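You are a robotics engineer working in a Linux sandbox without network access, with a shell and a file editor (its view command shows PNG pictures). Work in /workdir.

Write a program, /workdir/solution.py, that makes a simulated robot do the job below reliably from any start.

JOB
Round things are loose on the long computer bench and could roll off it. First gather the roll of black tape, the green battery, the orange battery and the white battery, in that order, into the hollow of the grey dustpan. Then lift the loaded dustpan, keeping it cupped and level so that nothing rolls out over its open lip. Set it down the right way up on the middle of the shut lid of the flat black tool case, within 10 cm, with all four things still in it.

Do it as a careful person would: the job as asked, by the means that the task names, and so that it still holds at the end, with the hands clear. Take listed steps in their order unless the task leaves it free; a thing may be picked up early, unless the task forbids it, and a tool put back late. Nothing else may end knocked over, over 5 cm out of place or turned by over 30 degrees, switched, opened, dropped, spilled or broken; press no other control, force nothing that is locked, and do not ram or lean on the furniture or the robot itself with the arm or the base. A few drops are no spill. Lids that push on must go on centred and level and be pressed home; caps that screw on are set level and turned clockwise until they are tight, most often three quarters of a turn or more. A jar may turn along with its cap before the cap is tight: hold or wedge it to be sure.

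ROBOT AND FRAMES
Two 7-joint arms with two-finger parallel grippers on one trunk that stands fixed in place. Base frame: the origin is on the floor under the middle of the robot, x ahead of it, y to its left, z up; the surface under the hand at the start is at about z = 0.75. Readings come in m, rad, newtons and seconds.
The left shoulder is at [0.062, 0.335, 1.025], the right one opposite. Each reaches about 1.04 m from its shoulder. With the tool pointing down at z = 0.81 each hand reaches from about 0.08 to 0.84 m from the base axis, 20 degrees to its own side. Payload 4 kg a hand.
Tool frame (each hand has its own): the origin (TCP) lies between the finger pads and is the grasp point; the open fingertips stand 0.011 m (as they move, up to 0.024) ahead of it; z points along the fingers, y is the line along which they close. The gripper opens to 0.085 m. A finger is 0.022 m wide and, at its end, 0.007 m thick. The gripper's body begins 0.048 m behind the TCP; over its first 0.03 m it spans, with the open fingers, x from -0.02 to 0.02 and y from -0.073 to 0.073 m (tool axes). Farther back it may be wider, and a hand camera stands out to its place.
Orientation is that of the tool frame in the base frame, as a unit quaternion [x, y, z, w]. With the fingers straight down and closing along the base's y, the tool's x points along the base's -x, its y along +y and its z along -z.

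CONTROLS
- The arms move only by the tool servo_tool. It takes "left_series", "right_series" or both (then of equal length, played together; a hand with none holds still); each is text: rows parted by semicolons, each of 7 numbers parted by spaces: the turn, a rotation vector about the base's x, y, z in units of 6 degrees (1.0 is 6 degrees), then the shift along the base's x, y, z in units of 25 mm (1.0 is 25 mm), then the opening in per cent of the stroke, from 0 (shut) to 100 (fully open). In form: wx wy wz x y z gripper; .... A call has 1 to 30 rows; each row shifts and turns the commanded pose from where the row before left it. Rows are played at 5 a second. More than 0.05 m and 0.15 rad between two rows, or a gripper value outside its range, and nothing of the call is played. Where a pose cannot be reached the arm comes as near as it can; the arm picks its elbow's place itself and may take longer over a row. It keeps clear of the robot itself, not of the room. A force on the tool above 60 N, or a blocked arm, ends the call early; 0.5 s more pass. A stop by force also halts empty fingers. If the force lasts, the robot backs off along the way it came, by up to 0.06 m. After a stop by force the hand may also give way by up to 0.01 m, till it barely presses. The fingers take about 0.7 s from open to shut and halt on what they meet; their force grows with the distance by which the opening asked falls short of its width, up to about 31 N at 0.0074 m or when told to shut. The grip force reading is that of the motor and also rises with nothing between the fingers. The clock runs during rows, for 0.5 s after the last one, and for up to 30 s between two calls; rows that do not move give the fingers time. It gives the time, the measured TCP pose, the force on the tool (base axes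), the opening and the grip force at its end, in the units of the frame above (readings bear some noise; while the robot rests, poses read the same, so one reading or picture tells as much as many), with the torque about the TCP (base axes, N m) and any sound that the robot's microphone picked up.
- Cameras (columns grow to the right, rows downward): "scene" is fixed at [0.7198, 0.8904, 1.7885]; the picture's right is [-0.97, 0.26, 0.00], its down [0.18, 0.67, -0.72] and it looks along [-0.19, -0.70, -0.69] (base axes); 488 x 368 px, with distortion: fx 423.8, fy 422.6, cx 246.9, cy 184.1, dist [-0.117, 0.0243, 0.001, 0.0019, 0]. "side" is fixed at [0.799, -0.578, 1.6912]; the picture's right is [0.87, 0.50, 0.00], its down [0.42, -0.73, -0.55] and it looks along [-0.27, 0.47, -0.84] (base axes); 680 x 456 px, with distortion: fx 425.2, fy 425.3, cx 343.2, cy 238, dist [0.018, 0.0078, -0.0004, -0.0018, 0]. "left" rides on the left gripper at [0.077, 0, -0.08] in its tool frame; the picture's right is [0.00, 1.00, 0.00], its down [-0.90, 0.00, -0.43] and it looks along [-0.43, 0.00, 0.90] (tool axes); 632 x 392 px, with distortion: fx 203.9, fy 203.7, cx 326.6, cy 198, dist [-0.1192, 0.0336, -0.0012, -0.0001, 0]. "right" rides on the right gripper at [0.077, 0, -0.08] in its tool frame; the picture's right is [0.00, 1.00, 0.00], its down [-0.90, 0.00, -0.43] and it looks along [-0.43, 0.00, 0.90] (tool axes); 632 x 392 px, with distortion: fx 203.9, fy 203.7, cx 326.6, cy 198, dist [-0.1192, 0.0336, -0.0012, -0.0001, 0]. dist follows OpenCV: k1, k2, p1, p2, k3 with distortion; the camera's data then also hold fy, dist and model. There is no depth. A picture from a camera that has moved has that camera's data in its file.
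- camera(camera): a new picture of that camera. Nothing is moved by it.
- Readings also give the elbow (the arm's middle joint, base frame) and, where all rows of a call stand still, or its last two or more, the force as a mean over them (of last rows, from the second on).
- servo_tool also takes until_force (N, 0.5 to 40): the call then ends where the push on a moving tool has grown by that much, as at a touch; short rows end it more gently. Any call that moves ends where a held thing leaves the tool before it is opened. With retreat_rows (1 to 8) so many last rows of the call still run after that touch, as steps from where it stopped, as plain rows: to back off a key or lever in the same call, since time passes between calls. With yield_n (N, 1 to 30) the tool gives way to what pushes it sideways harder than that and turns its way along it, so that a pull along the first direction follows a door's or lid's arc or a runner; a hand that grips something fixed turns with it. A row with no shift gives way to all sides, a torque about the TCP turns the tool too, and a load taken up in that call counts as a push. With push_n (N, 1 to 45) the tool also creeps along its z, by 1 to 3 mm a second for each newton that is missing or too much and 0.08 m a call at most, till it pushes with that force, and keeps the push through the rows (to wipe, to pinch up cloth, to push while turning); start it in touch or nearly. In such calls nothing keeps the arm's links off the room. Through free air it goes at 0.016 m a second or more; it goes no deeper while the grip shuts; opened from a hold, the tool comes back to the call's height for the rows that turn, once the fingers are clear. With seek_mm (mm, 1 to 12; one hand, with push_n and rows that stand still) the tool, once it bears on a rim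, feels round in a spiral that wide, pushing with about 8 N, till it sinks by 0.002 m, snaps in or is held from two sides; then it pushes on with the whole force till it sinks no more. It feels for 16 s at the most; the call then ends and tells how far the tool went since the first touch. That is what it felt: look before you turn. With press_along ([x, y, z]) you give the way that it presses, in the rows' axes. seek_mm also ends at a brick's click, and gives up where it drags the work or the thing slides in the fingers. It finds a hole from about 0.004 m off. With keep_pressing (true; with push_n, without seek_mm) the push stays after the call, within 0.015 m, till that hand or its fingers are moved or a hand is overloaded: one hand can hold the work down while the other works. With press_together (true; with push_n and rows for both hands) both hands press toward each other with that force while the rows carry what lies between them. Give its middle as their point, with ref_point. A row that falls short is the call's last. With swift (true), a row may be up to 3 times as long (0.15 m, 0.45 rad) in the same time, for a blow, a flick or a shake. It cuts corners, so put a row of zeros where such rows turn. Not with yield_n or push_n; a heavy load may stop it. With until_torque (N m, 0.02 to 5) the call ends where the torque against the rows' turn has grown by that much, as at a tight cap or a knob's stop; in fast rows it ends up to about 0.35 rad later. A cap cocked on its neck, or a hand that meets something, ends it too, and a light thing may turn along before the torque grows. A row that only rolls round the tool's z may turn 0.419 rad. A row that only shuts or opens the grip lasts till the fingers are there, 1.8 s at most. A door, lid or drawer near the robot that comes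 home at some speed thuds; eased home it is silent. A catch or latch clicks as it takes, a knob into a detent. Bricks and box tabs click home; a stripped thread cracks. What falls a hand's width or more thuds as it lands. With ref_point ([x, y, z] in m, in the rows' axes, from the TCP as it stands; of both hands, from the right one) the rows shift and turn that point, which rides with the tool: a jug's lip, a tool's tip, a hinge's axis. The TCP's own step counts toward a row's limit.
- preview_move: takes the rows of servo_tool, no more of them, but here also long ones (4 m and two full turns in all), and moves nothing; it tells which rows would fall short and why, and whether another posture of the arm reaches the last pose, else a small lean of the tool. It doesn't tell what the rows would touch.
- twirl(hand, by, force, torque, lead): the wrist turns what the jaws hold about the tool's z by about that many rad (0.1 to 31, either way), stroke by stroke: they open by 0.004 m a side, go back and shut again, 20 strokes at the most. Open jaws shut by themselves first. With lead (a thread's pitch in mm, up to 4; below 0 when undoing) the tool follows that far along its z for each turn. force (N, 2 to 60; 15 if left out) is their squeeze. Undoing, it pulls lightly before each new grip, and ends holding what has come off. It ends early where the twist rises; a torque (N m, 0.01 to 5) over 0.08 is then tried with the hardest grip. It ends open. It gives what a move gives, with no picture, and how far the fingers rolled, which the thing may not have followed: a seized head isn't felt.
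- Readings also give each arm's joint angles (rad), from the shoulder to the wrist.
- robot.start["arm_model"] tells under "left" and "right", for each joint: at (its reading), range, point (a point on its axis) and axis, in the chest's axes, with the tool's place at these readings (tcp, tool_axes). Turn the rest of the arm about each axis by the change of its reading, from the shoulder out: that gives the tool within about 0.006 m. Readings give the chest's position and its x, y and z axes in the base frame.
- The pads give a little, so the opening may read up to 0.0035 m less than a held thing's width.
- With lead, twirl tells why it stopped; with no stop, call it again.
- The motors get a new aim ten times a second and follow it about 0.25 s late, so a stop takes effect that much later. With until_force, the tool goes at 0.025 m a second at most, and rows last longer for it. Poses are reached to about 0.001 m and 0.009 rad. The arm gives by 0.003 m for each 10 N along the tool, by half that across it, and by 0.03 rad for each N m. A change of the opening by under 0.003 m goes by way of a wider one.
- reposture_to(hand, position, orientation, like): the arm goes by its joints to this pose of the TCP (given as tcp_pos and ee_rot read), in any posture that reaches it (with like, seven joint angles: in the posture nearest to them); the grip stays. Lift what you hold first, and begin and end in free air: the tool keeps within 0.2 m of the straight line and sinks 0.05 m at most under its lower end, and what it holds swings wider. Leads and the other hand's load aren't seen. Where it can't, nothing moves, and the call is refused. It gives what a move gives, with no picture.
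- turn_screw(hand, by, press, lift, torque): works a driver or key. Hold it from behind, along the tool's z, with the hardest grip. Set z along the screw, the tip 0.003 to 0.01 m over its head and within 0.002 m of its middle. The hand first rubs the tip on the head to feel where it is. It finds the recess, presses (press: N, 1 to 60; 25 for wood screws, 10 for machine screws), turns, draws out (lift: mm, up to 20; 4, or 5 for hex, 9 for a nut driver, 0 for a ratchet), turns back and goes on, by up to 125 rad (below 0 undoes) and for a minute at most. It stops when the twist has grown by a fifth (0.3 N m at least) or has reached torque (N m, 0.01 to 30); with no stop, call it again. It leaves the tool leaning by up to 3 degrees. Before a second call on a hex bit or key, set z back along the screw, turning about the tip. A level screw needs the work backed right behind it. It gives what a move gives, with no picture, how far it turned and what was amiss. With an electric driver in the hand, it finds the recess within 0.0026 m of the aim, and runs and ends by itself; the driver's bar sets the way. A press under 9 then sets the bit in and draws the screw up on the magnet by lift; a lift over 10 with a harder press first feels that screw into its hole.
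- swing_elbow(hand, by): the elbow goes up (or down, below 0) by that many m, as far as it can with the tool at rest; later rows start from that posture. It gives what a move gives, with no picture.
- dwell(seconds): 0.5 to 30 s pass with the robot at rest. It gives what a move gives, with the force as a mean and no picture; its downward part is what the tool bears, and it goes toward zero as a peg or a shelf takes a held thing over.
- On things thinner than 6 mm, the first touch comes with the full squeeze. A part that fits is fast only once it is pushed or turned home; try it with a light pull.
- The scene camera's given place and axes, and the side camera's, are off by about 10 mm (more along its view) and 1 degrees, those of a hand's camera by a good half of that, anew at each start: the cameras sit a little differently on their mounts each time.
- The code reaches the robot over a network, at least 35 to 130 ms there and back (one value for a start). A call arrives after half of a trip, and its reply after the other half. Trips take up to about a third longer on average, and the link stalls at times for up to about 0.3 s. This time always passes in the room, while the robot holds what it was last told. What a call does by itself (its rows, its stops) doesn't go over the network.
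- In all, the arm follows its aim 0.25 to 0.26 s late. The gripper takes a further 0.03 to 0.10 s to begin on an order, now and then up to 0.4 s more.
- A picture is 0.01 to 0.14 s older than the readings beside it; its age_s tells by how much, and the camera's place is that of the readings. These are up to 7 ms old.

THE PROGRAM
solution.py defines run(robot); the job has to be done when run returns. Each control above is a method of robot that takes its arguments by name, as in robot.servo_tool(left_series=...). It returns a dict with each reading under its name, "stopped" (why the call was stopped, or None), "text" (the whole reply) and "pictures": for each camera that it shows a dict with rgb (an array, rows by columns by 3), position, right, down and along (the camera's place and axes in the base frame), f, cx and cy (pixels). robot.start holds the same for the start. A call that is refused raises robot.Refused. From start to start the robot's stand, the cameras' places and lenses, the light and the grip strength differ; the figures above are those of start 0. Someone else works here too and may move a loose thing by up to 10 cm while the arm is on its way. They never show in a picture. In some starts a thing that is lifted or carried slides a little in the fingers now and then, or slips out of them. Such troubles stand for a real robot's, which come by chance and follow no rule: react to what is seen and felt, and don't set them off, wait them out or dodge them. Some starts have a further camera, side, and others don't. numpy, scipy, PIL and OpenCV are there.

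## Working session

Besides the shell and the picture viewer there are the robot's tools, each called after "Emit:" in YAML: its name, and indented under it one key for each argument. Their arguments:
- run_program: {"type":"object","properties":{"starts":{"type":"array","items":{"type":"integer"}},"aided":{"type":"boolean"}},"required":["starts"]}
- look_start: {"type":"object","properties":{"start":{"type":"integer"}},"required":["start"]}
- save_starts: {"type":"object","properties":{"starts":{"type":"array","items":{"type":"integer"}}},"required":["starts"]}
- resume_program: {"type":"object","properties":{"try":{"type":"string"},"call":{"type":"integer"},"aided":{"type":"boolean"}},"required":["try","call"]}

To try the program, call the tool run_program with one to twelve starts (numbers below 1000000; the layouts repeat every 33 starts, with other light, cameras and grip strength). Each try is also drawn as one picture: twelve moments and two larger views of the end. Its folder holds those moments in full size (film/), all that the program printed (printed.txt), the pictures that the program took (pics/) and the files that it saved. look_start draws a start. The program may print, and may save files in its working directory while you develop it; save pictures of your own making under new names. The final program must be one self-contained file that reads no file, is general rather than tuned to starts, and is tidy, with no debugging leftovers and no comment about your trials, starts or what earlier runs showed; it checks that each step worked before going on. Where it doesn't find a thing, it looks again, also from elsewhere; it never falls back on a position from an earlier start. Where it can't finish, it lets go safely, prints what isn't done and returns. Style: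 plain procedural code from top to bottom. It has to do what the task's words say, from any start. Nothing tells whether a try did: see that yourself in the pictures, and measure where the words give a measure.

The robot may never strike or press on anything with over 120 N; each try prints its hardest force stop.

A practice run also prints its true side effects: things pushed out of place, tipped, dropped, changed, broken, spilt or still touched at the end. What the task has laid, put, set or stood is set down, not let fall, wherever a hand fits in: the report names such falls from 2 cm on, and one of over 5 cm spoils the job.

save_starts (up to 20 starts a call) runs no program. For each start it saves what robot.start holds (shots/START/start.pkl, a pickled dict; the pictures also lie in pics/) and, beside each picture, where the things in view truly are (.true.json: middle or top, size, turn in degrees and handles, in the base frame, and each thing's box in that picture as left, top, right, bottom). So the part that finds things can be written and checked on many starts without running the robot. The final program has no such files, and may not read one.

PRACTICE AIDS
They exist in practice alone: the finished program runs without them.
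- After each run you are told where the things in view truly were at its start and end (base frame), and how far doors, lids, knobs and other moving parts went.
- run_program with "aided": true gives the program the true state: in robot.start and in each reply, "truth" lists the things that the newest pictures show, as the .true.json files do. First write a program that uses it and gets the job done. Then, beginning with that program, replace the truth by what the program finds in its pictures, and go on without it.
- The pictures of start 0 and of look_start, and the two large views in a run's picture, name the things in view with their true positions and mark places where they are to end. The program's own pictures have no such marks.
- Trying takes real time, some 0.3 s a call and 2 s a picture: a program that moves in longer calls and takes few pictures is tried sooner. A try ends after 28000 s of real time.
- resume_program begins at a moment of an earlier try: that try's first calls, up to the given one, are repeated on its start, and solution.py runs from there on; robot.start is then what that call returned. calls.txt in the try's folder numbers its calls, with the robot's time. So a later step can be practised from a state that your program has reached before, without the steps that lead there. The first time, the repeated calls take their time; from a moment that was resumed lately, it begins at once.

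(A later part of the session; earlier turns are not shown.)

```bash
cd /workdir && wc -l dev/p1.py dev/p2.py dev/hook.py dev/stress.py && cat dev/p1.py
```

```text
  317 dev/p1.py
  531 dev/p2.py
   53 dev/hook.py
   58 dev/stress.py
  959 total
"""Gather the tape and the three batteries into the dustpan and set the pan on the tool case."""
import itertools
from types import SimpleNamespace

import cv2
import numpy as np
from scipy.optimize import least_squares
from scipy.spatial.transform import Rotation

LEFT, RIGHT = "left", "right"
TAPE, GREEN, ORANGE, WHITE = THINGS = ("black tape", "green battery", "orange battery", "white battery")

# Sizes in m. A pose on the bench is (x, y, yaw in degrees). The pan's origin is on the bench under the
# root of its handle; u runs from there to the lip and v to the left.
BENCH = 0.75
LID = BENCH + 0.078
CASE_LENGTH, CASE_WIDTH = 0.22, 0.21
PAN_LENGTH, PAN_WIDTH, PAN_WALL, PAN_FLOOR = 0.2155, 0.239, 0.047, 0.003
PAN_HOLLOW, PAN_KINK, PAN_TOOTH_PITCH, HANDLE_LENGTH = 0.171, 0.059, 0.01255, 0.126
TAPE_RADIUS, TAPE_HEIGHT = 0.028, 0.019
CELL_RADIUS, CELL_LENGTH = 0.007, 0.05
PIXEL = 0.0015
DEBUG = {}


# ---------------------------------------------------------------- geometry

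def ramp(value, low, high):
    return np.clip((value - low) / (high - low), 0, 1)


def heading(yaw):
    """Unit vectors ahead and to the left for this yaw."""
    c, s = np.cos(np.radians(yaw)), np.sin(np.radians(yaw))
    return np.stack([c, s], -1), np.stack([-s, c], -1)


def on_bench(pose, u, v):
    ahead, left = heading(pose[2])
    return pose[:2] + u * ahead + v * left


def in_frame(pose, place):
    ahead, left = heading(pose[2])
    return (place[..., :2] - pose[:2]) @ np.stack([ahead, left], -1)


def around(place, reach):
    return np.array([place[0] - reach, place[0] + reach, place[1] - reach, place[1] + reach])


def grid(region, z):
    x, y = np.meshgrid(np.arange(region[0], region[1], PIXEL), np.arange(region[2], region[3], PIXEL), indexing="ij")
    return np.stack([x, y, np.full_like(x, z)], -1)


def search(score, low, high, step, seeds=8):
    """The best three parameters between low and high, and their score: a grid, then ever finer grids."""
    axes = [np.arange(a, b + s / 2, s) for a, b, s in zip(low, high, step)]
    nodes = np.stack(np.meshgrid(*axes), -1).reshape(-1, 3)
    values = np.concatenate([score(part, 1.0) for part in np.array_split(nodes, len(nodes) // 500 + 1)])
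    offsets = np.array(list(itertools.product(range(-2, 3), repeat=3))) * step
    results = []
    for _ in range(seeds):
        best = nodes[values.argmax()]
        values[(abs(nodes - best) < 1.5 * np.array(step)).all(1)] = -np.inf
        for scale in (0.5, 0.25, 0.12, 0.06, 0.03):
            near = score(best + offsets * scale, scale)
            best = best + offsets[near.argmax()] * scale
        results.append((best, near.max()))
    return max(results, key=lambda result: result[1])


# ---------------------------------------------------------------- cameras

def make_view(picture, mount):
    """A picture with its camera's place corrected by the mount's turn and shift."""
    axes = np.array([picture["right"], picture["down"], picture["along"]], float).T
    view = dict(picture)
    view["position"] = np.array(picture["position"], float) + axes @ mount[3:]
    view["axes"] = axes @ Rotation.from_rotvec(mount[:3]).as_matrix()
    view["log"] = np.log(picture["rgb"].astype(np.float32) + 12)
    return view


def sample(view, image, points):
    """The image's values at these points of the room, and which of them are in sight."""
    local = (points - view["position"]) @ view["axes"]
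    depth = np.maximum(local[..., 2], 1e-3)
    x, y = np.clip(local[..., 0] / depth, -2, 2), np.clip(local[..., 1] / depth, -2, 2)
    k1, k2, p1, p2, k3 = view["dist"][:5]
    r2 = x * x + y * y
    gain = 1 + r2 * (k1 + r2 * (k2 + r2 * k3))
    column = view["f"] * (x * gain + 2 * p1 * x * y + p2 * (r2 + 2 * x * x)) + view["cx"]
    row = view["fy"] * (y * gain + p1 * (r2 + 2 * y * y) + 2 * p2 * x * y) + view["cy"]
    past_fingers = y < np.where(abs(x) > 0.62, 0.52, 0.16)
    seen = (depth > 0.02) & past_fingers & (row > 2) & (column > 2) & (column < image.shape[1] - 3)
    values = cv2.remap(image, column.astype(np.float32), row.astype(np.float32), cv2.INTER_LINEAR,
                       borderMode=cv2.BORDER_REPLICATE)
    return values, seen


def detail(grey, fine, broad):
    return cv2.GaussianBlur(grey, (0, 0), fine) - cv2.GaussianBlur(grey, (0, 0), broad)


def edge_strength(view):
    grey = cv2.GaussianBlur(view["log"].mean(2), (0, 0), 1.0)
    return np.tanh(np.hypot(*np.gradient(grey)) / 0.04)


def match_features(views, points, window, levels):
    """For each pair of views, the rays (in camera axes) to the features that both show on the bench."""
    plans, masks, pairs = [], [], []
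    for view in views:
        grey, seen = sample(view, view["log"].mean(2), points)
        plans.append(np.clip(128 + 150 * detail(grey, 0.8, 6), 0, 255).astype(np.uint8))
        masks.append(cv2.erode(seen.astype(np.uint8), np.ones((15, 15), np.uint8)))
    for i, j in itertools.permutations(range(len(views)), 2):
        a = cv2.goodFeaturesToTrack(plans[i], 200, 0.02, 6, mask=masks[i] & masks[j], blockSize=7)
        if a is None:
            continue
        options = dict(winSize=(window, window), maxLevel=levels)
        b, found, error = cv2.calcOpticalFlowPyrLK(plans[i], plans[j], a, None, **options)
        back, _, _ = cv2.calcOpticalFlowPyrLK(plans[j], plans[i], b, None, **options)
        good = (found[:, 0] > 0) & (np.linalg.norm(back - a, axis=2)[:, 0] < 0.5) & (error[:, 0] < 14)
        places = [points[0, 0] + np.c_[p[good, 0, ::-1] * PIXEL, np.zeros(good.sum())] for p in (a, b)]
        pairs.append((i, j, *[(p - views[k]["position"]) @ views[k]["axes"] for k, p in zip((i, j), places)]))
    return pairs


def calibrate(pictures, region):
    """The turn and shift of a hand camera on its mount that make its pictures of the bench agree."""
    level = BENCH + 0.004
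    spread = np.array([0.01] * 3 + [0.006] * 3)
    mount = np.zeros(6)
    given = [make_view(picture, mount) for picture in pictures]

    def mismatch(trial, pairs):
        turn = Rotation.from_rotvec(trial[:3]).as_matrix()
        errors = [trial / spread]
        for i, j, a, b in pairs:
            a, b = a @ (given[i]["axes"] @ turn).T, b @ (given[j]["axes"] @ turn).T
            a, b = a / -a[:, 2:], b / -b[:, 2:]
            p, q = (given[k]["position"] + given[k]["axes"] @ trial[3:] for k in (i, j))
            gap = (p + a * (p[2] - level) - q - b * (q[2] - level))[:, :2]
            parallax = (a - b)[:, :2]
            size = np.linalg.norm(parallax, axis=1) + 1e-6
            errors.append((gap[:, 0] * parallax[:, 1] - gap[:, 1] * parallax[:, 0]) / size / 0.0005)
            errors.append((gap * parallax).sum(1) / size ** 2 / 0.004)
        return np.concatenate(errors)

    for window, levels in ((21, 2), (13, 0), (11, 0)):
        pairs = match_features([make_view(picture, mount) for picture in pictures], grid(region, level), window, levels)
        mount = least_squares(mismatch, mount, args=(pairs,), loss="cauchy", x_scale=spread,
                              f_scale=4 if levels else 1).x
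    return mount


# ---------------------------------------------------------------- finding things

def likeness(view, points):
    """Plan maps of how light each place is and how much it looks like each battery's coat or gold cap."""
    image, seen = sample(view, view["log"], points)
    coarse = np.clip(image[::3, ::3] * 72 - 178, 0, 255).astype(np.uint8)
    ground = (cv2.medianBlur(coarse, 25).astype(np.float32) + 178.5) / 72
    ground = cv2.resize(cv2.GaussianBlur(ground, (0, 0), 1.5), image.shape[1::-1])
    r, g, b = np.moveaxis(image - ground, 2, 0)
    maps = {
        "light": image.mean(2),
        GREEN: ramp(g - np.maximum(r, b - 0.15), 0.1, 0.35),
        ORANGE: ramp(r - g, 0.25, 0.5) * ramp(g - b, -0.15, 0.05),
        WHITE: np.clip((np.minimum(np.minimum(r, g), b + 0.05) + 0.1) / 0.25, -0.5, 3),
        "gold": ramp(np.minimum(r, g) - b, 0.15, 0.45) * ramp(r - g, 0.65, 0.4) * ramp(r - g, -0.1, 0.05),
    }
    return {name: (image * seen).astype(np.float32) for name, image in maps.items()}, seen


def mean_under(image, mask):
    return cv2.filter2D(image, -1, (mask / mask.sum()).astype(np.float32))


def strip(u, v, u0, u1, v0, v1):
    soft = PIXEL / 2
    return (ramp(u, u0 - soft, u0 + soft) * ramp(u, u1 + soft, u1 - soft)
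            * ramp(v, v0 - soft, v0 + soft) * ramp(v, v1 + soft, v1 - soft))


def tape_scores(light):
    """High where even the lightest part of a ring is darker than the darker parts of its surroundings."""
    x, y = np.meshgrid(*[np.arange(-27, 28) * PIXEL] * 2, indexing="ij")
    beyond, sector = np.hypot(x, y) - TAPE_RADIUS, np.floor(np.arctan2(y, x) * 4 / np.pi) % 8
    ring, outside = (np.sort([mean_under(light, (low < beyond) & (beyond < high) & (sector == k)) for k in range(8)], 0)
                     for low, high in ((-0.011, -0.001), (0.003, 0.012)))
    return [np.tanh((outside[:3].mean(0) - ring[-1]) / 0.3)], [0.0]


def battery_scores(coat, gold):
    """For each yaw, high where a coated body stands out from both flanks and ends in a gold cap."""
    x, y = np.meshgrid(*[np.arange(-24, 25) * PIXEL] * 2, indexing="ij")
    end, r = CELL_LENGTH / 2, CELL_RADIUS
    scores, yaws = [], np.arange(0, 360, 6.0)
    for yaw in yaws:
        u, v = np.moveaxis(in_frame(np.array([0, 0, yaw]), np.stack([x, y], -1)), 2, 0)
        body = mean_under(coat, strip(u, v, -end, 0.012, -r + 0.001, r - 0.001))
        flanks = [mean_under(coat, strip(u, side * v, -end, 0.012, r, 2 * r)) for side in (-1, 1)]
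        cap = strip(u, v, 0.013, end, -r, r)
        tip = mean_under(gold, cap) - mean_under(gold, strip(u, v, -end, end + r, -2 * r, 2 * r) * (1 - cap))
        scores.append(np.sqrt(np.tanh(1.3 * np.maximum(body - np.maximum(*flanks), 0)) * np.maximum(tip, 0)))
    return scores, yaws


def find_things(view, region, floor=BENCH):
    """The poses of those of the four things that lie in this region of the view."""
    margin = 40
    points = grid(region + margin * PIXEL * np.array([-1, 1, -1, 1]), floor + 0.008)
    maps, seen = likeness(view, points)
    found = {}
    for name in THINGS:
        scores, yaws = tape_scores(maps["light"]) if name == TAPE else battery_scores(maps[name], maps["gold"])
        whole = cv2.getStructuringElement(cv2.MORPH_ELLIPSE, (41, 41) if name == TAPE else (25, 25))
        scores = (np.array(scores) * cv2.erode(seen.astype(np.uint8), whole))[:, margin:-margin, margin:-margin]
        k, i, j = np.unravel_index(scores.argmax(), scores.shape)
        DEBUG[name] = (scores.max(0), points[margin:-margin, margin:-margin])
        pose = np.r_[points[i + margin, j + margin, :2], yaws[k]]
        if scores[k, i, j] < 0.5:
            continue
        if name == TAPE:
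            pose = find_outline(view, tape_outline(), around(pose, 0.005), (0, 0), floor, least=0.68, contrast=0.15)
        else:
            u, v = np.moveaxis(in_frame(pose, points), 2, 0)
            maps["gold"] *= 1 - strip(u, v, -0.03, 0.033, -0.012, 0.012)
        if pose is not None:
            found[name] = pose
    return found


def edge_rows(corners):
    """Rows of u, v, height and outward normal along a chain of edges whose darker side is on the left."""
    rows = []
    for start, end in zip(np.array(corners), np.array(corners[1:])):
        du, dv, _ = end - start
        length = np.hypot(du, dv)
        count = round(length / 0.01)
        rows += [[*(start + (k + 0.5) / count * (end - start)), dv / length, -du / length, 1] for k in range(count)]
    return rows


def pan_outline():
    """The pan's walls, the step behind its dark lip, and the light teeth along its dark back wall."""
    half = PAN_WIDTH / 2
    side = [(0.003, half, PAN_WALL), (PAN_KINK, half, PAN_WALL), (PAN_LENGTH, half, 0)]
    rows = edge_rows([(u, -v, z) for u, v, z in side] + side[::-1])
    rows += edge_rows([(PAN_HOLLOW, half, PAN_FLOOR), (PAN_HOLLOW, -half, PAN_FLOOR)])
    for tooth, way in itertools.product(range(2, 9), (-1, 1)):
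        rows.append([0.003, way * (tooth + 0.5) * PAN_TOOTH_PITCH, PAN_WALL, -1, 0, 1])
        rows.append([0.008, way * (tooth * PAN_TOOTH_PITCH + 0.0019), PAN_WALL, 0, -way, 0])
    return np.array(rows)


def tape_outline():
    outward = heading(np.arange(0, 360, 10))[0]
    return np.array([[*(TAPE_RADIUS * normal), TAPE_HEIGHT, *normal, 1] for normal in outward])


def case_outline():
    ring = [(-1, -1), (1, -1), (1, 1), (-1, 1), (-1, -1)]
    return np.array(edge_rows([(a * CASE_LENGTH / 2, b * CASE_WIDTH / 2, LID - BENCH - 0.002) for a, b in ring]))


def find_outline(view, outline, region, yaws, floor=BENCH, least=0.45, contrast=0.4):
    """The pose at which an outline is dark within and light without, or None if it fits nowhere.

    A wall that faces the camera shows its foot against the bench, any other its top.
    """
    grey = cv2.GaussianBlur(view["log"][..., :2].mean(2), (0, 0), 0.7)
    u, v, top, normal_u, normal_v, is_wall = outline.T[..., None]

    def score(poses, scale):
        ahead, left = (axis[:, None] for axis in heading(poses[:, 2]))
        places = poses[:, None, :2] + ahead * u + left * v
        normals = ahead * normal_u + left * normal_v
        facing = ((view["position"][:2] - places) * normals).sum(-1, keepdims=True) * is_wall > 0
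        heights = floor + np.where(facing, 0, top)
        offset = normals * max(0.008 * scale, 0.0015)
        inner, seen = sample(view, grey, np.concatenate([places - offset, heights], -1))
        outer, _ = sample(view, grey, np.concatenate([places + offset, heights], -1))
        return (np.tanh((outer - inner) / contrast) * seen).sum(1) / np.maximum(seen.sum(1), 0.55 * len(outline))

    pose, value = search(score, (region[0], region[2], yaws[0]), (region[1], region[3], yaws[1]), (0.01, 0.01, 5))
    DEBUG["outline"] = value
    return pose if value > least else None


def find_pan(view, region, yaws, floor=BENCH, least=0.45):
    """The pose of the pan, standing flat or else propped on something low at either side or both; or None."""
    outline = pan_outline()
    for props in itertools.product((0, 0.012), repeat=2):
        floors = floor + np.interp(outline[:, 1:2], (-PAN_WIDTH / 2, PAN_WIDTH / 2), props)
        pan = find_outline(view, outline, region, yaws, floors, least)
        if pan is not None:
            return pan
    return None


def find_pan_near(view, pan, floor=BENCH):
    return find_pan(view, around(pan, 0.11), (pan[2] - 25, pan[2] + 25), floor)


def find_bench_edge(views):
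    """The x of the bench's front edge, where the brown floor and chairs give way to its pale top."""
    points = grid((0.2, 0.5, -0.5, 0.2), BENCH)
    rise = 0
    for view in views:
        blue, seen = sample(view, view["log"][..., 2].copy(), points)
        rise += (np.tanh((blue[4:] - blue[:-4]) / 0.8) * (seen[4:] & seen[:-4])).sum(1)
    return points[2 + rise.argmax(), 0, 0]
```

```bash
cd /workdir && cat dev/p2.py
```

```text
# ---------------------------------------------------------------- arms
# A hand's pose is (x, y, z, yaw, pitch, roll). With all angles 0 the fingers point down and the camera
# stands out ahead; a positive pitch swings the fingers forward.

SHOULDERS = {LEFT: np.array([0.062, 0.335, 1.025]), RIGHT: np.array([0.062, -0.335, 1.025])}
PARKED = {LEFT: (0.45, 0.45, 1.1, 0), RIGHT: (0.42, -0.66, 1.08, 0)}
FINGERS_DOWN = Rotation.from_euler("x", 180, degrees=True)
STROKE = 0.085


class Unfinished(Exception):
    """The job cannot go on; the text says why."""


def full(pose):
    return np.r_[pose, np.zeros(6 - len(pose))]


def turn_of(pose):
    return Rotation.from_euler("ZYX", full(pose)[3:] * [1, -1, 1], degrees=True)


def hand_pose(rig, hand):
    angles = (Rotation.from_quat(rig.readings[hand + "_ee_rot"]) * FINGERS_DOWN.inv()).as_euler("ZYX", degrees=True)
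    return np.r_[rig.readings[hand + "_tcp_pos"], angles * [1, -1, 1]]


def width(rig, hand):
    return rig.readings[hand + "_grip_width"]


def reaches(hand, pose):
    wrist = np.array(pose[:3]) + turn_of(pose).apply([0, 0, 0.31])
    return 0.25 < np.linalg.norm(wrist - SHOULDERS[hand]) < 0.72


def play(rig, hand, steps, **options):
    """Play steps (a turn in degrees and a shift in m) at the hand's present opening; False after a stop."""
    rows = [np.r_[step[:3] / 6, step[3:] / 0.025, 100 * rig.openings[hand] / STROKE] for step in steps]
    for first in range(0, len(rows), 30):
        series = "; ".join(" ".join(f"{number:.4f}" for number in row) for row in rows[first:first + 30])
        rig.readings = rig.robot.servo_tool(**{hand + "_series": series}, **options)
        if rig.readings["stopped"]:
            return False
    return True


def move(rig, hand, goal, speed=0.22, exact=False, **options):
    """Move the hand along a straight line, easing in and out; True if it got there."""
    goal = full(goal)
    for _ in range(3 if exact else 1):
        start = hand_pose(rig, hand)
        way = goal - start
        seconds = 1.5 * max(np.linalg.norm(way[:3]) / speed, np.linalg.norm(way[3:]) / 35)
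        time = np.linspace(0, 1, int(5 * seconds) + 2)
        poses = start + np.outer(time * time * (3 - 2 * time), way)
        steps = [np.r_[(turn_of(b) * turn_of(a).inv()).as_rotvec(degrees=True), (b - a)[:3]]
                 for a, b in zip(poses, poses[1:])]
        if not play(rig, hand, steps, **options):
            return False
        miss = np.linalg.norm((goal - hand_pose(rig, hand))[:3])
        if miss < 0.0012:
            break
    return miss < 0.01


def travel(rig, hand, goal):
    """Move an empty hand through free air."""
    if not (move(rig, hand, goal) or move(rig, hand, goal, speed=0.08)):
        raise Unfinished(f"the {hand} arm could not get to {np.round(goal[:3], 2)}")


def rise(rig, hand, by):
    move(rig, hand, hand_pose(rig, hand) + [0, 0, by, 0, 0, 0])


def take_over(rig, hand, goal):
    """Send the other hand out of the way, then bring this one to the goal."""
    other = RIGHT if hand == LEFT else LEFT
    if np.linalg.norm(hand_pose(rig, other)[:3] - PARKED[other][:3]) > 0.02:
        travel(rig, other, PARKED[other])
    travel(rig, hand, goal)


def set_fingers(rig, hand, opening):
    rig.openings[hand] = min(opening, STROKE)
    play(rig, hand, [np.zeros(6)])


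def take_picture(rig, hand):
    return rig.robot.camera(camera=hand)["pictures"][hand]


def look(rig, hand):
    return make_view(take_picture(rig, hand), rig.mounts[hand])


# ---------------------------------------------------------------- getting to know the bench

SURVEYS = {
    LEFT: ((0.45, 0.36, 1.0, -160, -17, 6), (0.49, 0.05, 1.05, -160, 0, 0), (0.54, 0.05, 0.98, -90, 0, -12),
           (0.45, 0.32, 1.0, -90, -10, 18), (0.57, 0.36, 0.97, 0, -10, 0), (0.39, 0.05, 1.01, 0, 20, 0)),
    RIGHT: ((0.41, -0.2, 1.0, 160, -17, -6), (0.49, -0.05, 1.05, 160, 0, 0), (0.54, -0.05, 0.98, 90, 0, 12),
            (0.41, -0.16, 1.0, 90, -10, -18), (0.53, -0.2, 0.97, 0, -10, 0), (0.39, -0.05, 1.01, 0, 20, 0)),
}
SURVEYED = {LEFT: (0.34, 0.72, -0.25, 0.7), RIGHT: (0.34, 0.72, -0.55, 0.35)}
UNFOLDED = {LEFT: (0.52, 0.33, 1.07, -160), RIGHT: (0.46, -0.25, 1.07, 160)}
LOOKOUTS = ((RIGHT, (0.47, -0.20, 1.04, 0, 8)), (RIGHT, (0.42, -0.42, 1.02, 0, 8)), (RIGHT, (0.42, 0.0, 1.02, 0, 8)),
            (RIGHT, (0.50, -0.25, 1.0, 90, 8)), (LEFT, (0.44, 0.25, 1.04, 0, 8)))
CASE_LOOKOUTS = ((0.62, 0.35, 1.07, 0, 20), (0.60, 0.25, 1.12, 0, 20), (0.60, 0.42, 1.12, 0, 20))


def raise_elbow(rig, hand):
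    """Bring the arm into a posture with its elbow up and its wrist free to turn both ways."""
    pose, goal = hand_pose(rig, hand), UNFOLDED[hand]
    move(rig, hand, (min(pose[0], 0.45), pose[1], max(pose[2], 1.08), *pose[3:]))
    posture = [0, 0.25, 0, 1.45, 0, 1.45, np.radians(abs(goal[3]))]
    rig.readings = rig.robot.reposture_to(hand=hand, position=list(goal[:3]), like=posture,
                                          orientation=(turn_of(goal) * FINGERS_DOWN).as_quat().tolist())


def survey(rig):
    """Calibrate both hand cameras on the bench and find its front edge."""
    for hand in (LEFT, RIGHT):
        raise_elbow(rig, hand)
    for hand in (LEFT, RIGHT):
        pictures = []
        for pose in SURVEYS[hand]:
            take_over(rig, hand, pose)
            pictures.append(take_picture(rig, hand))
        rig.mounts[hand] = calibrate(pictures, SURVEYED[hand])
    rig.edge = find_bench_edge([make_view(picture, rig.mounts[RIGHT]) for picture in pictures])


def overview(rig):
    """The poses of the pan and the four things on the bench, from as many lookouts as it takes."""
    pan, things = None, {}
    for hand, pose in LOOKOUTS:
        take_over(rig, hand, pose)
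        view = look(rig, hand)
        if pan is None:
            region = (rig.edge - 0.07, 0.62, pose[1] - 0.33, pose[1] + 0.33)
            pan = find_pan(view, region, (-45, 45), least=0.55)
        things = {**find_things(view, np.array([rig.edge + 0.015, 0.7, pose[1] - 0.35, pose[1] + 0.4])), **things}
        if pan is not None and len(things) == len(THINGS):
            return pan, things
    unseen = [name for name in THINGS if name not in things] + ["dustpan"] * (pan is None)
    raise Unfinished("could not find the " + " or the ".join(unseen))


def find_case(rig):
    for pose in CASE_LOOKOUTS:
        take_over(rig, LEFT, pose)
        case = find_outline(look(rig, LEFT), case_outline(), (0.6, 0.9, 0.05, 0.6), (-30, 30), least=0.33)
        if case is not None:
            return case
    raise Unfinished("could not find the tool case")


# ---------------------------------------------------------------- gathering

SLOTS = {TAPE: -0.015, GREEN: -0.075, ORANGE: 0.075, WHITE: 0.045}


def in_hollow(pan, pose):
    u, v = in_frame(pan, pose)
    return 0 < u < PAN_HOLLOW - 0.025 and abs(v) < PAN_WIDTH / 2


def discs(pose, spots, radius):
    return np.array([[*on_bench(pose, u, v), radius] for u, v in spots])


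def footprint(name, pose):
    if name == TAPE:
        return discs(pose, [(0, 0)], TAPE_RADIUS)
    return discs(pose, [(u, 0) for u in np.linspace(-0.02, 0.02, 5)], CELL_RADIUS)


def fingertips(pose, opening):
    return discs(pose, itertools.product((-0.007, 0, 0.007), (-opening / 2 - 0.004, opening / 2 + 0.004)), 0.005)


def obstacles(name, pan, things):
    """Discs that cover the pan's walls and all things but the named one."""
    half = PAN_WIDTH / 2
    walls = [(0, v) for v in np.linspace(-half, half, 25)]
    walls += itertools.product(np.linspace(0, PAN_LENGTH, 22), (-half, half))
    return np.vstack([discs(pan, walls, 0.002)] + [footprint(n, p) for n, p in things.items() if n != name])


def clearance(a, b):
    return (np.linalg.norm(a[:, None, :2] - b[:, :2], axis=2) - a[:, None, 2] - b[:, 2]).min()


def plan_grasp(rig, hand, name, pan, things):
    """The yaw and opening that leave the fingers room and keep the camera over the clear front of the bench."""
    x, y, axis = things[name]
    yaws = np.arange(-90, 151, 15) if name == TAPE else [a for a in axis + np.arange(-360, 181, 180) if -110 < a < 160]
    others = obstacles(name, pan, things)

    def merit(choice):
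        yaw, opening = choice
        room = min(clearance(fingertips(np.array([x, y, yaw]), opening), others), 0.008)
        camera = x + 0.1 * np.cos(np.radians(yaw))
        overhang = max(camera - 0.68, rig.edge - camera, 0)
        return room - overhang + 0.1 * opening - 1e-5 * abs(yaw - (0 if name == TAPE or hand == LEFT else 40))

    return max(itertools.product(yaws, (STROKE, 0.072) if name == TAPE else (0.042, 0.026)), key=merit)


def plan_slot(name, pan, things):
    """A free place (u, v) deep in the pan. Batteries go in lengthwise, so that they cannot roll to the lip."""
    others = obstacles(name, pan, things)
    opening = 2 * (TAPE_RADIUS if name == TAPE else CELL_RADIUS) + 0.011

    def merit(slot):
        pose = np.r_[on_bench(pan, *slot), pan[2]]
        room = clearance(np.vstack([footprint(name, pose), fingertips(pose, opening)]), others)
        return 20 * min(room, 0.002) - np.hypot(slot[0] - 0.06, slot[1] - SLOTS[name])

    return max(itertools.product(np.arange(0.06, 0.121, 0.01), np.arange(-0.08, 0.081, 0.005)), key=merit)


def holds(rig, hand, size):
    return abs(width(rig, hand) - size) < 0.005


def pick_up(rig, hand, name, pan, things, height, size):
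    """Look at the thing from close by and grip it; True if the fingers hold it."""
    for _ in range(3):
        yaw, rig.openings[hand] = plan_grasp(rig, hand, name, pan, things)
        expected = things[name]
        take_over(rig, hand, (*expected[:2], BENCH + 0.11, yaw))
        near = find_things(look(rig, hand), around(expected, 0.07))
        if name not in near:
            return False
        things.update(near)
        if np.linalg.norm((things[name] - expected)[:2]) < 0.015:
            break
    else:
        return False
    yaw, rig.openings[hand] = plan_grasp(rig, hand, name, pan, things)
    travel(rig, hand, (*things[name][:2], height + 0.05, yaw))
    if not move(rig, hand, (*things[name][:2], height, yaw), speed=0.05, exact=True, until_force=6):
        if hand_pose(rig, hand)[2] > height + 0.005:
            return False
    set_fingers(rig, hand, 0)
    return holds(rig, hand, size)


def put_in_pan(rig, hand, name, pan, things, height, size):
    """Carry the held thing in low over the shallow end of the pan's wall and lower it till it touches."""
    start = hand_pose(rig, hand)
    u, v = in_frame(pan, start)
    level = height + (0.07 if u < 0.02 and abs(v) < PAN_WIDTH / 2 + 0.03 else 0.049)
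    gate = on_bench(pan, 0.15, np.clip(v, -0.17, 0.17))
    slot = plan_slot(name, pan, things)
    route = [(*start[:2], level, start[3]), (*gate, level, start[3]), (*gate, level, pan[2]),
             (*on_bench(pan, 0.14, slot[1]), level, pan[2]), (*on_bench(pan, *slot), level, pan[2])]
    if not all(move(rig, hand, pose, speed=0.12) and holds(rig, hand, size) for pose in route):
        return
    again = find_pan_near(look(rig, hand), pan)
    pan = pan if again is None else again
    over_slot = (*on_bench(pan, *slot), level, pan[2])
    if not move(rig, hand, over_slot, speed=0.08, exact=True):
        return
    move(rig, hand, (*over_slot[:2], height - 0.003, pan[2]), speed=0.04, until_force=3)
    if holds(rig, hand, size) and hand_pose(rig, hand)[2] > height + PAN_FLOOR + 0.012:
        if all(move(rig, hand, pose, speed=0.12) for pose in [over_slot, *route[::-1]]):
            move(rig, hand, start, speed=0.04, until_force=3)


def let_go(rig, hand):
    """Set down what the hand still holds, open it a little and lift it clear."""
    pose = hand_pose(rig, hand)
    if rig.openings[hand] == 0 and width(rig, hand) > 0.005 and pose[2] > BENCH + 0.035:
        move(rig, hand, (*pose[:2], BENCH + 0.024, *pose[3:]), speed=0.04, until_force=4)
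    if rig.openings[hand] == 0:
        set_fingers(rig, hand, width(rig, hand) + 0.011)
    rise(rig, hand, 0.08)


def fetch(rig, name, pan, things):
    """One attempt at putting a thing into the pan; the next overview tells how it went."""
    height, size = (BENCH + 0.023, 2 * TAPE_RADIUS) if name == TAPE else (BENCH + 0.026, 2 * CELL_RADIUS)
    places = (things[name][:2], on_bench(pan, 0.15, 0))
    hands = [hand for hand in (RIGHT, LEFT) if all(reaches(hand, (*place, BENCH + 0.08)) for place in places)]
    if not hands:
        raise Unfinished(f"no arm reaches both the {name} and the dustpan")
    if pick_up(rig, hands[0], name, pan, things, height, size):
        put_in_pan(rig, hands[0], name, pan, things, height, size)
    let_go(rig, hands[0])


# ---------------------------------------------------------------- carrying the pan
# A hold is (u, z, lean): where the grasp point is in the pan's frame, and the hand's pitch against the pan.

LEANS = {LEFT: 20, RIGHT: 4}
HANDLE_WIDTH = 0.022
CUPPED = 4
CLEARANCE = 0.035
HANDOVER_Y = -0.18


def first_hold(hand):
    """A hold at the root of the handle, with the fingertips against the back wall to bear the pan's torque."""
    lean = np.radians(LEANS[hand])
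    return np.array([-0.011 * np.cos(lean) - 0.021 * np.sin(lean), 0.04, LEANS[hand]])


def hand_for_pan(hold, pan, z, tilt=0):
    """The hand's pose that puts the pan's origin at this pose and height, its lip raised by tilt."""
    frame = (*pan[:2], z, pan[2], tilt)
    return np.r_[frame[:3] + turn_of(frame).apply([hold[0], 0, hold[1]]), pan[2], tilt + hold[2], 0]


def pan_marks():
    """Points (u, v, height) on what never changes in the pan's looks: its side walls, rims and teeth."""
    half = PAN_WIDTH / 2 - 0.002
    marks = list(itertools.product(np.arange(0.001, 0.016, 0.002), np.arange(0.03, 0.11, 0.001), [PAN_WALL]))
    for u in np.arange(0.012, PAN_HOLLOW, 0.004):
        rim = np.interp(u, (PAN_KINK, PAN_LENGTH), (PAN_WALL, 0))
        marks += [(u, v, PAN_FLOOR) for v in np.arange(half - 0.008, half, 0.0007)]
        marks += [(u, half, z) for z in np.arange(PAN_FLOOR, rim, 0.001)]
        marks += [(u, v, rim) for v in np.arange(half, half + 0.006, 0.0005)]
    return np.vstack([marks, np.array(marks) * [1, -1, 1]])


def track_hold(rig, grip):
    """See how the pan now sits in the fingers, against a picture of a known hold; False if it has slipped."""
    view = look(rig, grip.hand)
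    marks, edges, now = pan_marks(), edge_strength(grip.view), edge_strength(view)

    def at_marks(image, candidates, blur):
        u, z, lean = marks[:, 0] - candidates[:, :1], marks[:, 2] - candidates[:, 1:2], np.radians(candidates[:, 2:])
        local = [u * np.cos(lean) + z * np.sin(lean), marks[:, 1] + 0 * u, z * np.cos(lean) - u * np.sin(lean)]
        places = grip.pose[:3] + np.stack(local, -1) @ turn_of(grip.pose).as_matrix().T
        return sample(grip.view, detail(image, blur, 4 * blur + 4), places)

    def score(candidates, scale):
        blur = max(4 * scale, 1)
        (expected,), (seen,) = at_marks(edges, grip.known[None], blur)
        values = at_marks(now, candidates, blur)[0][:, seen]
        return values @ expected[seen] / (np.linalg.norm(values, axis=1) * np.linalg.norm(expected[seen]) + 1e-6)

    low, high = grip.hold - [0.012, 0.004, 4], grip.hold + [0.008, 0.04, 16]
    grip.hold, value = search(score, low, high, (0.004, 0.004, 2), seeds=3)
    DEBUG["track"] = value
    if grip.hold[2] - grip.known[2] > 6:
        grip.view, grip.pose, grip.known = view, hand_pose(rig, grip.hand), grip.hold
    return value > 0.4 and grip.hold[1] < first_hold(grip.hand)[1] + 0.015


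def grip_pan(rig, hand, pan, floor=BENCH):
    """Look at the pan from close by and grip its handle; returns the grip, or None."""
    hold = first_hold(hand)
    rig.openings[hand] = 0.05
    for height, aside in ((0.14, 0.04 * (hand == LEFT)), (0.075, 0)):
        take_over(rig, hand, hand_for_pan(hold + [-0.01, height, 0], pan + [0, aside, 0], floor))
        pan = find_pan_near(look(rig, hand), pan, floor)
        if pan is None or not reaches(hand, hand_for_pan(hold, pan, floor)):
            return None
    travel(rig, hand, hand_for_pan(hold + [-0.014, 0.055, 0], pan, floor))
    for offset in ([-0.01, 0, 0], [0, 0, 0]):
        if not move(rig, hand, hand_for_pan(hold + offset, pan, floor), speed=0.04, exact=True, until_force=6):
            rise(rig, hand, 0.08)
            return None
    set_fingers(rig, hand, 0)
    view, pose = look(rig, hand), hand_pose(rig, hand)
    gripped = find_pan_near(view, pan, floor)
    if not holds(rig, hand, HANDLE_WIDTH) or (gripped is not None and np.linalg.norm((gripped - pan)[:2]) > 0.012):
        release_pan(rig, hand)
        return None
    hold = np.array([hold[0], pose[2] - floor, pose[4]])
    return SimpleNamespace(hand=hand, pose=pose, view=view, known=hold, hold=hold, pan=pan, z=floor)


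def release_pan(rig, hand):
    set_fingers(rig, hand, 0.05)
    pose = hand_pose(rig, hand)
    move(rig, hand, np.r_[pose[:3] + turn_of(pose).apply([-0.008, 0, 0.08]), pose[3:]])


def carry_pan(rig, grip, pan, z, tilt=CUPPED, leg=0.05, **options):
    """Carry the pan there in short legs, levelling it anew whenever it has slid; True if it got there."""
    start, goal = np.r_[grip.pan, grip.z], np.r_[pan, z]
    legs = int(np.linalg.norm((goal - start)[[0, 1, 3]]) / leg) + 1
    for stage in np.linspace(start, goal, legs + 1)[1:]:
        grip.pan, grip.z = stage[:3], stage[3]
        for _ in range(4):
            hold = grip.hold
            arrived = move(rig, grip.hand, hand_for_pan(hold, grip.pan, grip.z, tilt), speed=0.09, **options)
            if not (arrived and holds(rig, grip.hand, HANDLE_WIDTH) and track_hold(rig, grip)):
                return False
            if (abs(grip.hold - hold) < [0.005, 0.005, 1.5]).all():
                break
    return True


def set_pan_down(rig, grip, floor):
    """Level the pan just over the floor and lower it till that bears it; True if it does."""
    if not carry_pan(rig, grip, grip.pan, floor + 0.015, tilt=0):
        return False
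    move(rig, grip.hand, hand_for_pan(grip.hold, grip.pan, floor - 0.015), speed=0.025, until_force=5)
    return holds(rig, grip.hand, HANDLE_WIDTH) and bool(rig.readings["stopped"])


def lift_pan(rig, grip):
    """Lift the pan, and bring it forward till its handle is clear of the chairs that stand at the bench."""
    z = grip.z + CLEARANCE
    ahead = np.array([rig.edge + HANDLE_LENGTH - 0.01, grip.pan[1] + 0.02, 0])
    return carry_pan(rig, grip, grip.pan, z) and carry_pan(rig, grip, ahead, z)


def end_carry(rig, grip, set_down):
    if set_down or not holds(rig, grip.hand, HANDLE_WIDTH):
        release_pan(rig, grip.hand)
    else:
        let_go(rig, grip.hand)


def hand_over(rig, pan):
    """Bring the pan within the left arm's reach, with the right one."""
    grip = grip_pan(rig, RIGHT, pan)
    if grip is None:
        return
    carried = lift_pan(rig, grip) and carry_pan(rig, grip, (grip.pan[0], HANDOVER_Y, 0), grip.z)
    if carried:
        forward = grip.pan
        carried = (carry_pan(rig, grip, (rig.edge + 0.067, HANDOVER_Y, 0), grip.z, until_force=5)
                   or carry_pan(rig, grip, forward, grip.z))
    end_carry(rig, grip, carried and set_pan_down(rig, grip, BENCH))


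def case_seen_from_right(rig, case):
    """The pan hides the case from the left camera, so the right one checks that it has not been moved."""
    move(rig, RIGHT, (0.54, case[1] - 0.45, 1.12, 0, 22, 35))
    again = find_outline(look(rig, RIGHT), case_outline(), around(case, 0.11), (case[2] - 20, case[2] + 20), least=0.3)
    return again if again is not None and np.linalg.norm((again - case)[:2]) > 0.025 else case


def pan_on_case(case):
    return np.array([case[0] - PAN_HOLLOW / 2, case[1], 0])


def place_on_case(rig, grip, case):
    z = LID + CLEARANCE
    carried = all(carry_pan(rig, grip, pan, z, leg=0.1) for pan in (grip.pan, pan_on_case(case)))
    end_carry(rig, grip, carried and set_pan_down(rig, grip, LID))


def deliver(rig, pan):
    """One attempt at carrying the pan from the bench onto the case; returns the case's pose."""
    case = find_case(rig)
    grip = grip_pan(rig, LEFT, pan)
    if grip is None:
        return case
    if lift_pan(rig, grip) and carry_pan(rig, grip, (grip.pan[0], case[1] - 0.27, 0), grip.z):
        case = case_seen_from_right(rig, case)
        place_on_case(rig, grip, case)
    else:
        end_carry(rig, grip, False)
    return case


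def inspect_lid(rig, case):
    """The pose of the pan on the lid, or None; notes which things are not seen in its hollow."""
    goal, pan, inside = pan_on_case(case), None, set()
    for aside in (0, -0.05, 0.05):
        take_over(rig, LEFT, (goal[0] - 0.02, goal[1] + aside, LID + 0.2, 0, 12))
        view = look(rig, LEFT)
        pan = find_pan_near(view, goal, LID) if pan is None else pan
        if pan is not None:
            things = find_things(view, around(on_bench(pan, PAN_HOLLOW / 2, 0), 0.12), LID + PAN_FLOOR)
            inside |= {name for name in things if in_hollow(pan, things[name])}
            rig.loose = [name for name in THINGS if name not in inside]
            if not rig.loose:
                break
    return pan


def check_delivery(rig, case):
    """See if the pan stands on the lid and centre it if need be; False if it is not there."""
    for _ in range(4):
        pan = inspect_lid(rig, case)
        if pan is None:
            return False
        if np.linalg.norm((pan - pan_on_case(case))[:2]) < 0.04:
            return True
        grip = grip_pan(rig, LEFT, pan, LID)
        if grip is not None:
            place_on_case(rig, grip, case)
    raise Unfinished("could not centre the dustpan on the lid")


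# ---------------------------------------------------------------- the job

def do_job(rig):
    survey(rig)
    for _ in range(20):
        pan, things = overview(rig)
        rig.loose = [name for name in THINGS if not in_hollow(pan, things[name])]
        if rig.loose:
            fetch(rig, rig.loose[0], pan, things)
        elif not reaches(LEFT, hand_for_pan(first_hold(LEFT), pan, BENCH)):
            hand_over(rig, pan)
        elif check_delivery(rig, deliver(rig, pan)):
            rig.delivered = True
            return
    raise Unfinished("too many attempts failed")


def run(robot):
    rig = SimpleNamespace(robot=robot, readings=robot.start, openings={LEFT: STROKE, RIGHT: STROKE}, mounts={},
                          edge=None, loose=list(THINGS), delivered=False)
    try:
        do_job(rig)
    except (Unfinished, robot.Refused) as problem:
        print(f"Stopped: {problem}.")
        for hand in (LEFT, RIGHT):
            if rig.openings[hand] == 0:
                let_go(rig, hand)
    for name in rig.loose:
        print(f"Not done: the {name} is not known to be in the dustpan.")
    if not rig.delivered:
        print("Not done: the dustpan is not on the middle of the tool case.")
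    elif not rig.loose:
        print("Done: the dustpan stands on the tool case with all four things in it.")
```

```bash
cd /workdir && cat dev/hook.py dev/build.sh dev/sum.py; grep -n "" runs/014_start44/log.txt | sed -n '20,175p' | cut -c1-200 | grep -v "^[0-9]*:  things" | sed -n '1,150p' | grep -E "STOP|!!!|PIC|let_go" | cut -c1-190
```

```text
# ======== development hook ========
import pickle as _pk, time as _tm, traceback as _tb
np.set_printoptions(precision=3, suppress=True, linewidth=220)
_LOG = []; _OUT = []; _T = {}
_N = dict(zip(THINGS, ['insulating tape', 'green cell', 'orange cell', 'white cell']))
def _p(*a):
    _OUT.append(' '.join(str(x) for x in a))
def _flush():
    open('log.txt', 'w').write('\n'.join(_OUT) + '\n'); _pk.dump(_LOG[12:][-48:], open('log.pkl', 'wb'))
def _who(): return '<'.join(f.name for f in _tb.extract_stack()[::-1] if not f.name.startswith('_') and f.name not in ('move','travel','take_over','look','take_picture','<genexpr>','rise'))[:34]
def take_picture(rig, hand):
    r = rig.robot.camera(camera=hand); p = r['pictures'][hand]; _T.clear()
    for t in r.get('truth') or []:
        if 'centre' in t: _T[t['name']] = t
    _LOG.append(dict(i=len(_LOG), tag=_who(), cam=hand, pic=p, state={k: v for k, v in rig.readings.items() if k not in ('pictures', 'arm_model', 'truth')}, truth=r.get('truth'), mount=rig.mounts.get(hand)))
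    t = _T.get('dustpan')
    _p('PIC', len(_LOG) - 1, hand, _LOG[-1]['tag'], *(['pan', t['centre'], t['yaw'], 'tilt', t['tilt'], t['foot_top_z']] if t else []))
    return p
_move = move
def move(rig, hand, goal, **kw):
    ok = _move(rig, hand, goal, **kw); r = rig.readings
    _p(f"{r['clock']:.0f} {hand[0]} {_who().split('<')[0]}", full(goal), ok, 'e', ((hand_pose(rig, hand) - full(goal)) * [1e3, 1e3, 1e3, 1, 1, 1]).round(1), 'F', r[hand + '_force'], 'M', r[hand + '_moment'], 'w', r[hand + '_grip_width'], ('STOP ' + r['stopped'][:110]) if r['stopped'] else '', 'REACH' if 'reach' in r['text'] else '')
    return ok
_set_fingers = set_fingers
def set_fingers(rig, hand, opening):
    _set_fingers(rig, hand, opening); r = rig.readings; _p('  fingers', round(opening, 3), r[hand + '_grip_width'], r[hand + '_grasp_force'], r[hand + '_force'], r['stopped'] or '')
_find_things = find_things
def find_things(view, region, floor=BENCH):
    F = _find_things(view, region, floor)
    _p('  things', *[f"{n[:5]} {DEBUG[n][0].max():.2f}" + ((f" {F[n]}" + (f" e{((F[n][:2] - _T[_N[n]]['centre'][:2]) * 1e3).round()}" if _N[n] in _T else '')) if n in F else '') + ' |' for n in THINGS])
    return F
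_find_outline = find_outline
def find_outline(view, outline, region, yaws, floor=BENCH, least=0.45, contrast=0.4):
    q = _find_outline(view, outline, region, yaws, floor, least, contrast)
    if len(outline) == 36: _p('  outline tape', q, round(float(DEBUG['outline']), 2), 'e'); return q
    is_pan = outline[:, 5].min() == 0; e = ''
    if is_pan and q is None and np.min(floor) < (LID if np.min(floor) > 0.8 else BENCH) + 0.011: return q
    t = _T.get('dustpan' if is_pan else 'tool case lid')
    if t and q is not None: e = ((q - (np.r_[t['centre'][:2] - heading(t['yaw'])[0] * 0.046, t['yaw']] if is_pan else np.r_[t['centre'][:2], 3])) * [1e3, 1e3, 1]).round(1)
    _p('  outline', 'pan' if is_pan else 'case', q, round(float(DEBUG['outline']), 2), 'e', e, 'PROPPED' if q is not None and np.max(floor) - (LID if np.min(floor) > 0.8 else BENCH) > 0.005 else ''); return q
_track_hold = track_hold
def track_hold(rig, grip):
    ok = _track_hold(rig, grip); _p('  hold', ((grip.hold - first_hold(grip.hand)) * [1e3, 1e3, 1]).round(1), round(float(DEBUG['track']), 2), 'tilt', round(hand_pose(rig, grip.hand)[4] - grip.hold[2], 1), ok); return ok
_survey = survey
def survey(rig):
    _survey(rig); _p('mounts', {h: np.r_[np.degrees(m[:3]), m[3:] * 1e3].round(2) for h, m in rig.mounts.items()}, 'edge', rig.edge, rig.readings['left_joint angles'], rig.readings['right_joint angles'])
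_run = run
def run(robot):
    t0 = _tm.time()
    try: _run(robot)
    finally: _p('real', round(_tm.time() - t0)); _flush()
cd /workdir; cat dev/p1.py dev/p2.py dev/hook.py > solution.py; python3 -c "import ast;ast.parse(open('solution.py').read())"; python3 -m pyflakes solution.py 2>/dev/null
import sys,re,glob
for f in sys.argv[1:]:
    T=open(f+'/log.txt').read().split('\n'); tag=''; S={}; notes=[]; leans=[]; lo={}
    for l in T:
        if l.startswith('PIC'): tag=l.split()[3].split('<')[0]; idx=l.split()[1]; S[tag]=S.get(tag,0)+1
        m=re.match(r'  outline (\w+) (None|\[.*?\]) ([\d.-]+) e ?(\[.*\])?',l)
        if m:
            k=m[1]+':'+tag[:6]; lo[k]=min(lo.get(k,9),float(m[3]))
            if 'PROPPED' in l: notes.append(f'{idx} {k} propped {m[3]}')
            if m[2]=='None': notes.append(f'{idx} {k} None')
            elif m[4]:
                e=[float(x) for x in m[4][1:-1].split()]
                if max(map(abs,e[:2]))>(4 if m[1]=='pan' else 12): notes.append(f'{idx} {k} e{e}')
        if l.startswith('!!!'): notes.append(l)
        if l.startswith('  things'):
            for p in l[9:].split('|')[:4]:
                w=p.split()
                if len(w)>2:
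                    lo[w[0]]=min(lo.get(w[0],9),float(w[1]))
                    m=re.search(r'e\[(.*)\]',p)
                    if m and max(abs(float(x)) for x in m[1].split())>3: notes.append(f'{idx} {w[0]} e{m[1]}')
                elif tag in('overview','check_delivery'): notes.append(f'{idx} {w[0]} missed {w[1]}')
        m=re.match(r'  hold \[(.*)\] ([\d.-]+)',l)
        if m:
            h=[float(x) for x in m[1].split()]; lo['track']=min(lo.get('track',9),float(m[2]))
            if not leans or max(abs(a-b) for a,b in zip(h,leans[-1][1]))>2: leans.append((idx,h))
        if re.match(r'\d+ [lr] ',l) and (' False ' in l or 'STOP' in l) and not ('force on the tool changed' in l and l.split()[2] in('put_in_pan','set_pan_down')): notes.append(re.sub(r'\s+',' ',l)[:230])
    print(f[5:],{k[:6]:v for k,v in S.items() if k!='survey'},T[-2]); print('   min',' '.join(f'{k}={v}' for k,v in lo.items())); print('   holds',leans)
    for n in notes: print('   !',n)
20:PIC 7 right survey<survey<survey<do_job<run<ru pan [0.442, -0.341, 0.782] 0.0 tilt 0 [0.75, 0.814]
22:PIC 8 right survey<survey<survey<do_job<run<ru pan [0.442, -0.341, 0.782] 0.0 tilt 0 [0.75, 0.814]
24:PIC 9 right survey<survey<survey<do_job<run<ru pan [0.442, -0.341, 0.782] 0.0 tilt 0 [0.75, 0.814]
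26:PIC 10 right survey<survey<survey<do_job<run<ru pan [0.442, -0.341, 0.782] 0.0 tilt 0 [0.75, 0.814]
28:PIC 11 right survey<survey<survey<do_job<run<ru pan [0.442, -0.341, 0.782] 0.0 tilt 0 [0.75, 0.814]
31:PIC 12 right overview<survey<do_job<run<run<<mo pan [0.442, -0.341, 0.782] 0.0 tilt 0 [0.75, 0.814]
36:PIC 13 right pick_up<survey<do_job<run<run<<mod pan [0.442, -0.341, 0.782] 0.0 tilt 0 [0.75, 0.814]
43:89 r survey [ 0.459 -0.078  0.774 88.84   0.     0.   ] False e [-0.3  0.4  1.8 -0.3  0.4 -0.1] F [-0.8, 0.1, 0.4] M [-0.01, -0.01, -0.01] w 0.0135 STOP stopped in row 9 (right hand): the
45:91 r let_go [ 0.459 -0.078  0.856 88.542  0.406 -0.076] True e [ 0.5  0.1  0.5  0.   0.  -0.2] F [-0.1, -0.3, 0.3] M [0.02, -0.02, 0.02] w 0.0245  
46:!!! MOVED green battery [  0.459  -0.078 268.858]
48:PIC 14 right grip_pan<survey<do_job<run<run<<mo pan [0.442, -0.341, 0.782] 0.0 tilt 0 [0.75, 0.814]
51:PIC 15 right grip_pan<survey<do_job<run<run<<mo pan [0.442, -0.341, 0.782] 0.0 tilt 0 [0.75, 0.814]
57:PIC 16 right grip_pan<survey<do_job<run<run<<mo pan [0.442, -0.342, 0.782] 0.0 tilt 0 [0.75, 0.814]
60:PIC 17 right track_hold<track_hold<carry_pan<su pan [0.44, -0.341, 0.813] 0.0 tilt 4 [0.77, 0.857]
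62:110 r carry_pan [  0.388  -0.296   0.819 -12.233   8.302   0.   ] False e [ -1.6 -21.9   0.6   6.    0.2  -0.1] F [2.1, -0.8, -2.4] M [0.0, 0.19, 0.15] w 0.0218 STOP stopped in row 3 (rig
63:112 r let_go [ 0.387 -0.318  0.774 -6.198  8.504 -0.114] False e [ 0.5  0.5 31.4  0.3  0.6  0. ] F [3.0, -0.2, -0.3] M [0.1, 0.23, 0.03] w 0.0218 STOP stopped in row 5 (right hand): the f
65:114 r let_go [ 0.385 -0.318  0.885 -6.445  8.377  0.127] True e [-0.6  1.5  2.4 -0.1  0.1  0. ] F [-0.4, 0.6, -0.3] M [-0.04, 0.03, -0.02] w 0.0327  
66:!!! MOVED pan [  0.403  -0.299 -12.233] False
67:!!! PLAN {('put_in_pan', 'fetch', 15): 1, ('put_in_pan', 'fetch', 11): 1, ('put_in_pan', 'fetch', 17): 1}
69:PIC 18 right overview<do_job<run<run<<module> pan [0.454, -0.326, 0.782] -4.0 tilt 0 [0.75, 0.814]
74:PIC 19 right pick_up<fetch<do_job<run<run<<modu pan [0.454, -0.326, 0.782] -4.0 tilt 0 [0.75, 0.814]
85:PIC 20 right put_in_pan<fetch<do_job<run<run<<m pan [0.454, -0.326, 0.782] -4.0 tilt 0 [0.75, 0.814]
88:150 r put_in_pan [ 0.466 -0.343  0.77  -4.2    0.     0.   ] False e [ 0.5 -0.6  6.8  0.1 -0.   0.1] F [-1.1, -0.4, -0.5] M [0.03, -0.02, -0.03] w 0.0559 STOP stopped in row 10 (right han
90:152 r let_go [ 0.467 -0.343  0.857 -4.128  0.     0.   ] True e [-0.8  1.8  1.3 -0.1  0.  -0.1] F [0.8, 0.0, 0.3] M [-0.02, -0.02, -0.01] w 0.0677  
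92:PIC 21 right overview<do_job<run<run<<module> pan [0.454, -0.326, 0.782] -4.0 tilt 0 [0.75, 0.814]
97:PIC 22 right pick_up<fetch<do_job<run<run<<modu pan [0.454, -0.326, 0.782] -4.0 tilt 0 [0.75, 0.814]
107:PIC 23 right put_in_pan<fetch<do_job<run<run<<m pan [0.454, -0.326, 0.782] -4.0 tilt 0 [0.75, 0.814]
110:!!! DROP ('put_in_pan', 'fetch', 11) row 5 of 10 [ 0.462 -0.401  0.824 -4.586 -0.339 -0.128]
113:194 r let_go [ 0.462 -0.401  0.858 -4.242  0.352 -0.216] True e [-1.  -0.2 -4.5  0.   0.1  0. ] F [1.1, -0.2, 1.0] M [0.01, -0.02, 0.03] w 0.0243  
115:PIC 24 right overview<do_job<run<run<<module> pan [0.455, -0.325, 0.782] -4.0 tilt 0 [0.75, 0.814]
120:PIC 25 right pick_up<fetch<do_job<run<run<<modu pan [0.455, -0.325, 0.782] -4.0 tilt 0 [0.75, 0.814]
128:!!! DROP ('put_in_pan', 'fetch', 15) row 4 of 6 [ 0.572 -0.163  0.825 -4.243  0.221  0.238]
131:229 r let_go [ 0.556 -0.257  0.906 -4.127  0.127 -0.34 ] True e [-0.3 -1.4 -0.5  0.   0.1  0. ] F [0.6, 0.0, 0.1] M [0.02, 0.02, 0.0] w 0.0108  
133:PIC 26 right overview<do_job<run<run<<module> pan [0.455, -0.325, 0.782] -4.0 tilt 0 [0.75, 0.814]
138:PIC 27 right pick_up<fetch<do_job<run<run<<modu pan [0.455, -0.325, 0.782] -4.0 tilt 0 [0.75, 0.814]
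146:!!! DROP ('put_in_pan', 'fetch', 17) row 2 of 8 [ 0.572 -0.163  0.826 -4.013  0.131 -0.454]
149:266 r let_go [ 0.551 -0.287  0.905 -4.357 -0.119  0.11 ] True e [ 3.2 -1.1 -1.4 -0.   0.1  0.1] F [0.8, 0.4, 0.4] M [0.0, 0.0, 0.02] w 0.0107  
151:PIC 28 right overview<do_job<run<run<<module> pan [0.455, -0.325, 0.782] -4.0 tilt 0 [0.75, 0.814]
156:PIC 29 right pick_up<fetch<do_job<run<run<<modu pan [0.455, -0.325, 0.782] -4.0 tilt 0 [0.75, 0.814]
164:297 r let_go [ 0.57  -0.195  0.774 -4.357 -0.004  0.115] False e [ 0.   0.1  5.1  0.5 -0.2 -0.6] F [0.3, -1.2, 0.4] M [0.09, 0.1, 0.11] w 0.0165 STOP stopped in row 10 (right hand): the 
166:299 r let_go [ 0.57  -0.195  0.859 -3.899 -0.214 -0.466] True e [0.6 0.9 0.5 0.  0.1 0. ] F [-0.4, -0.7, -0.2] M [-0.02, 0.03, 0.03] w 0.0281  
168:PIC 30 right overview<do_job<run<run<<module> pan [0.462, -0.316, 0.782] -4.0 tilt 0 [0.75, 0.814]
173:PIC 31 right pick_up<fetch<do_job<run<run<<modu pan [0.462, -0.316, 0.782] -4.0 tilt 0 [0.75, 0.814]
```

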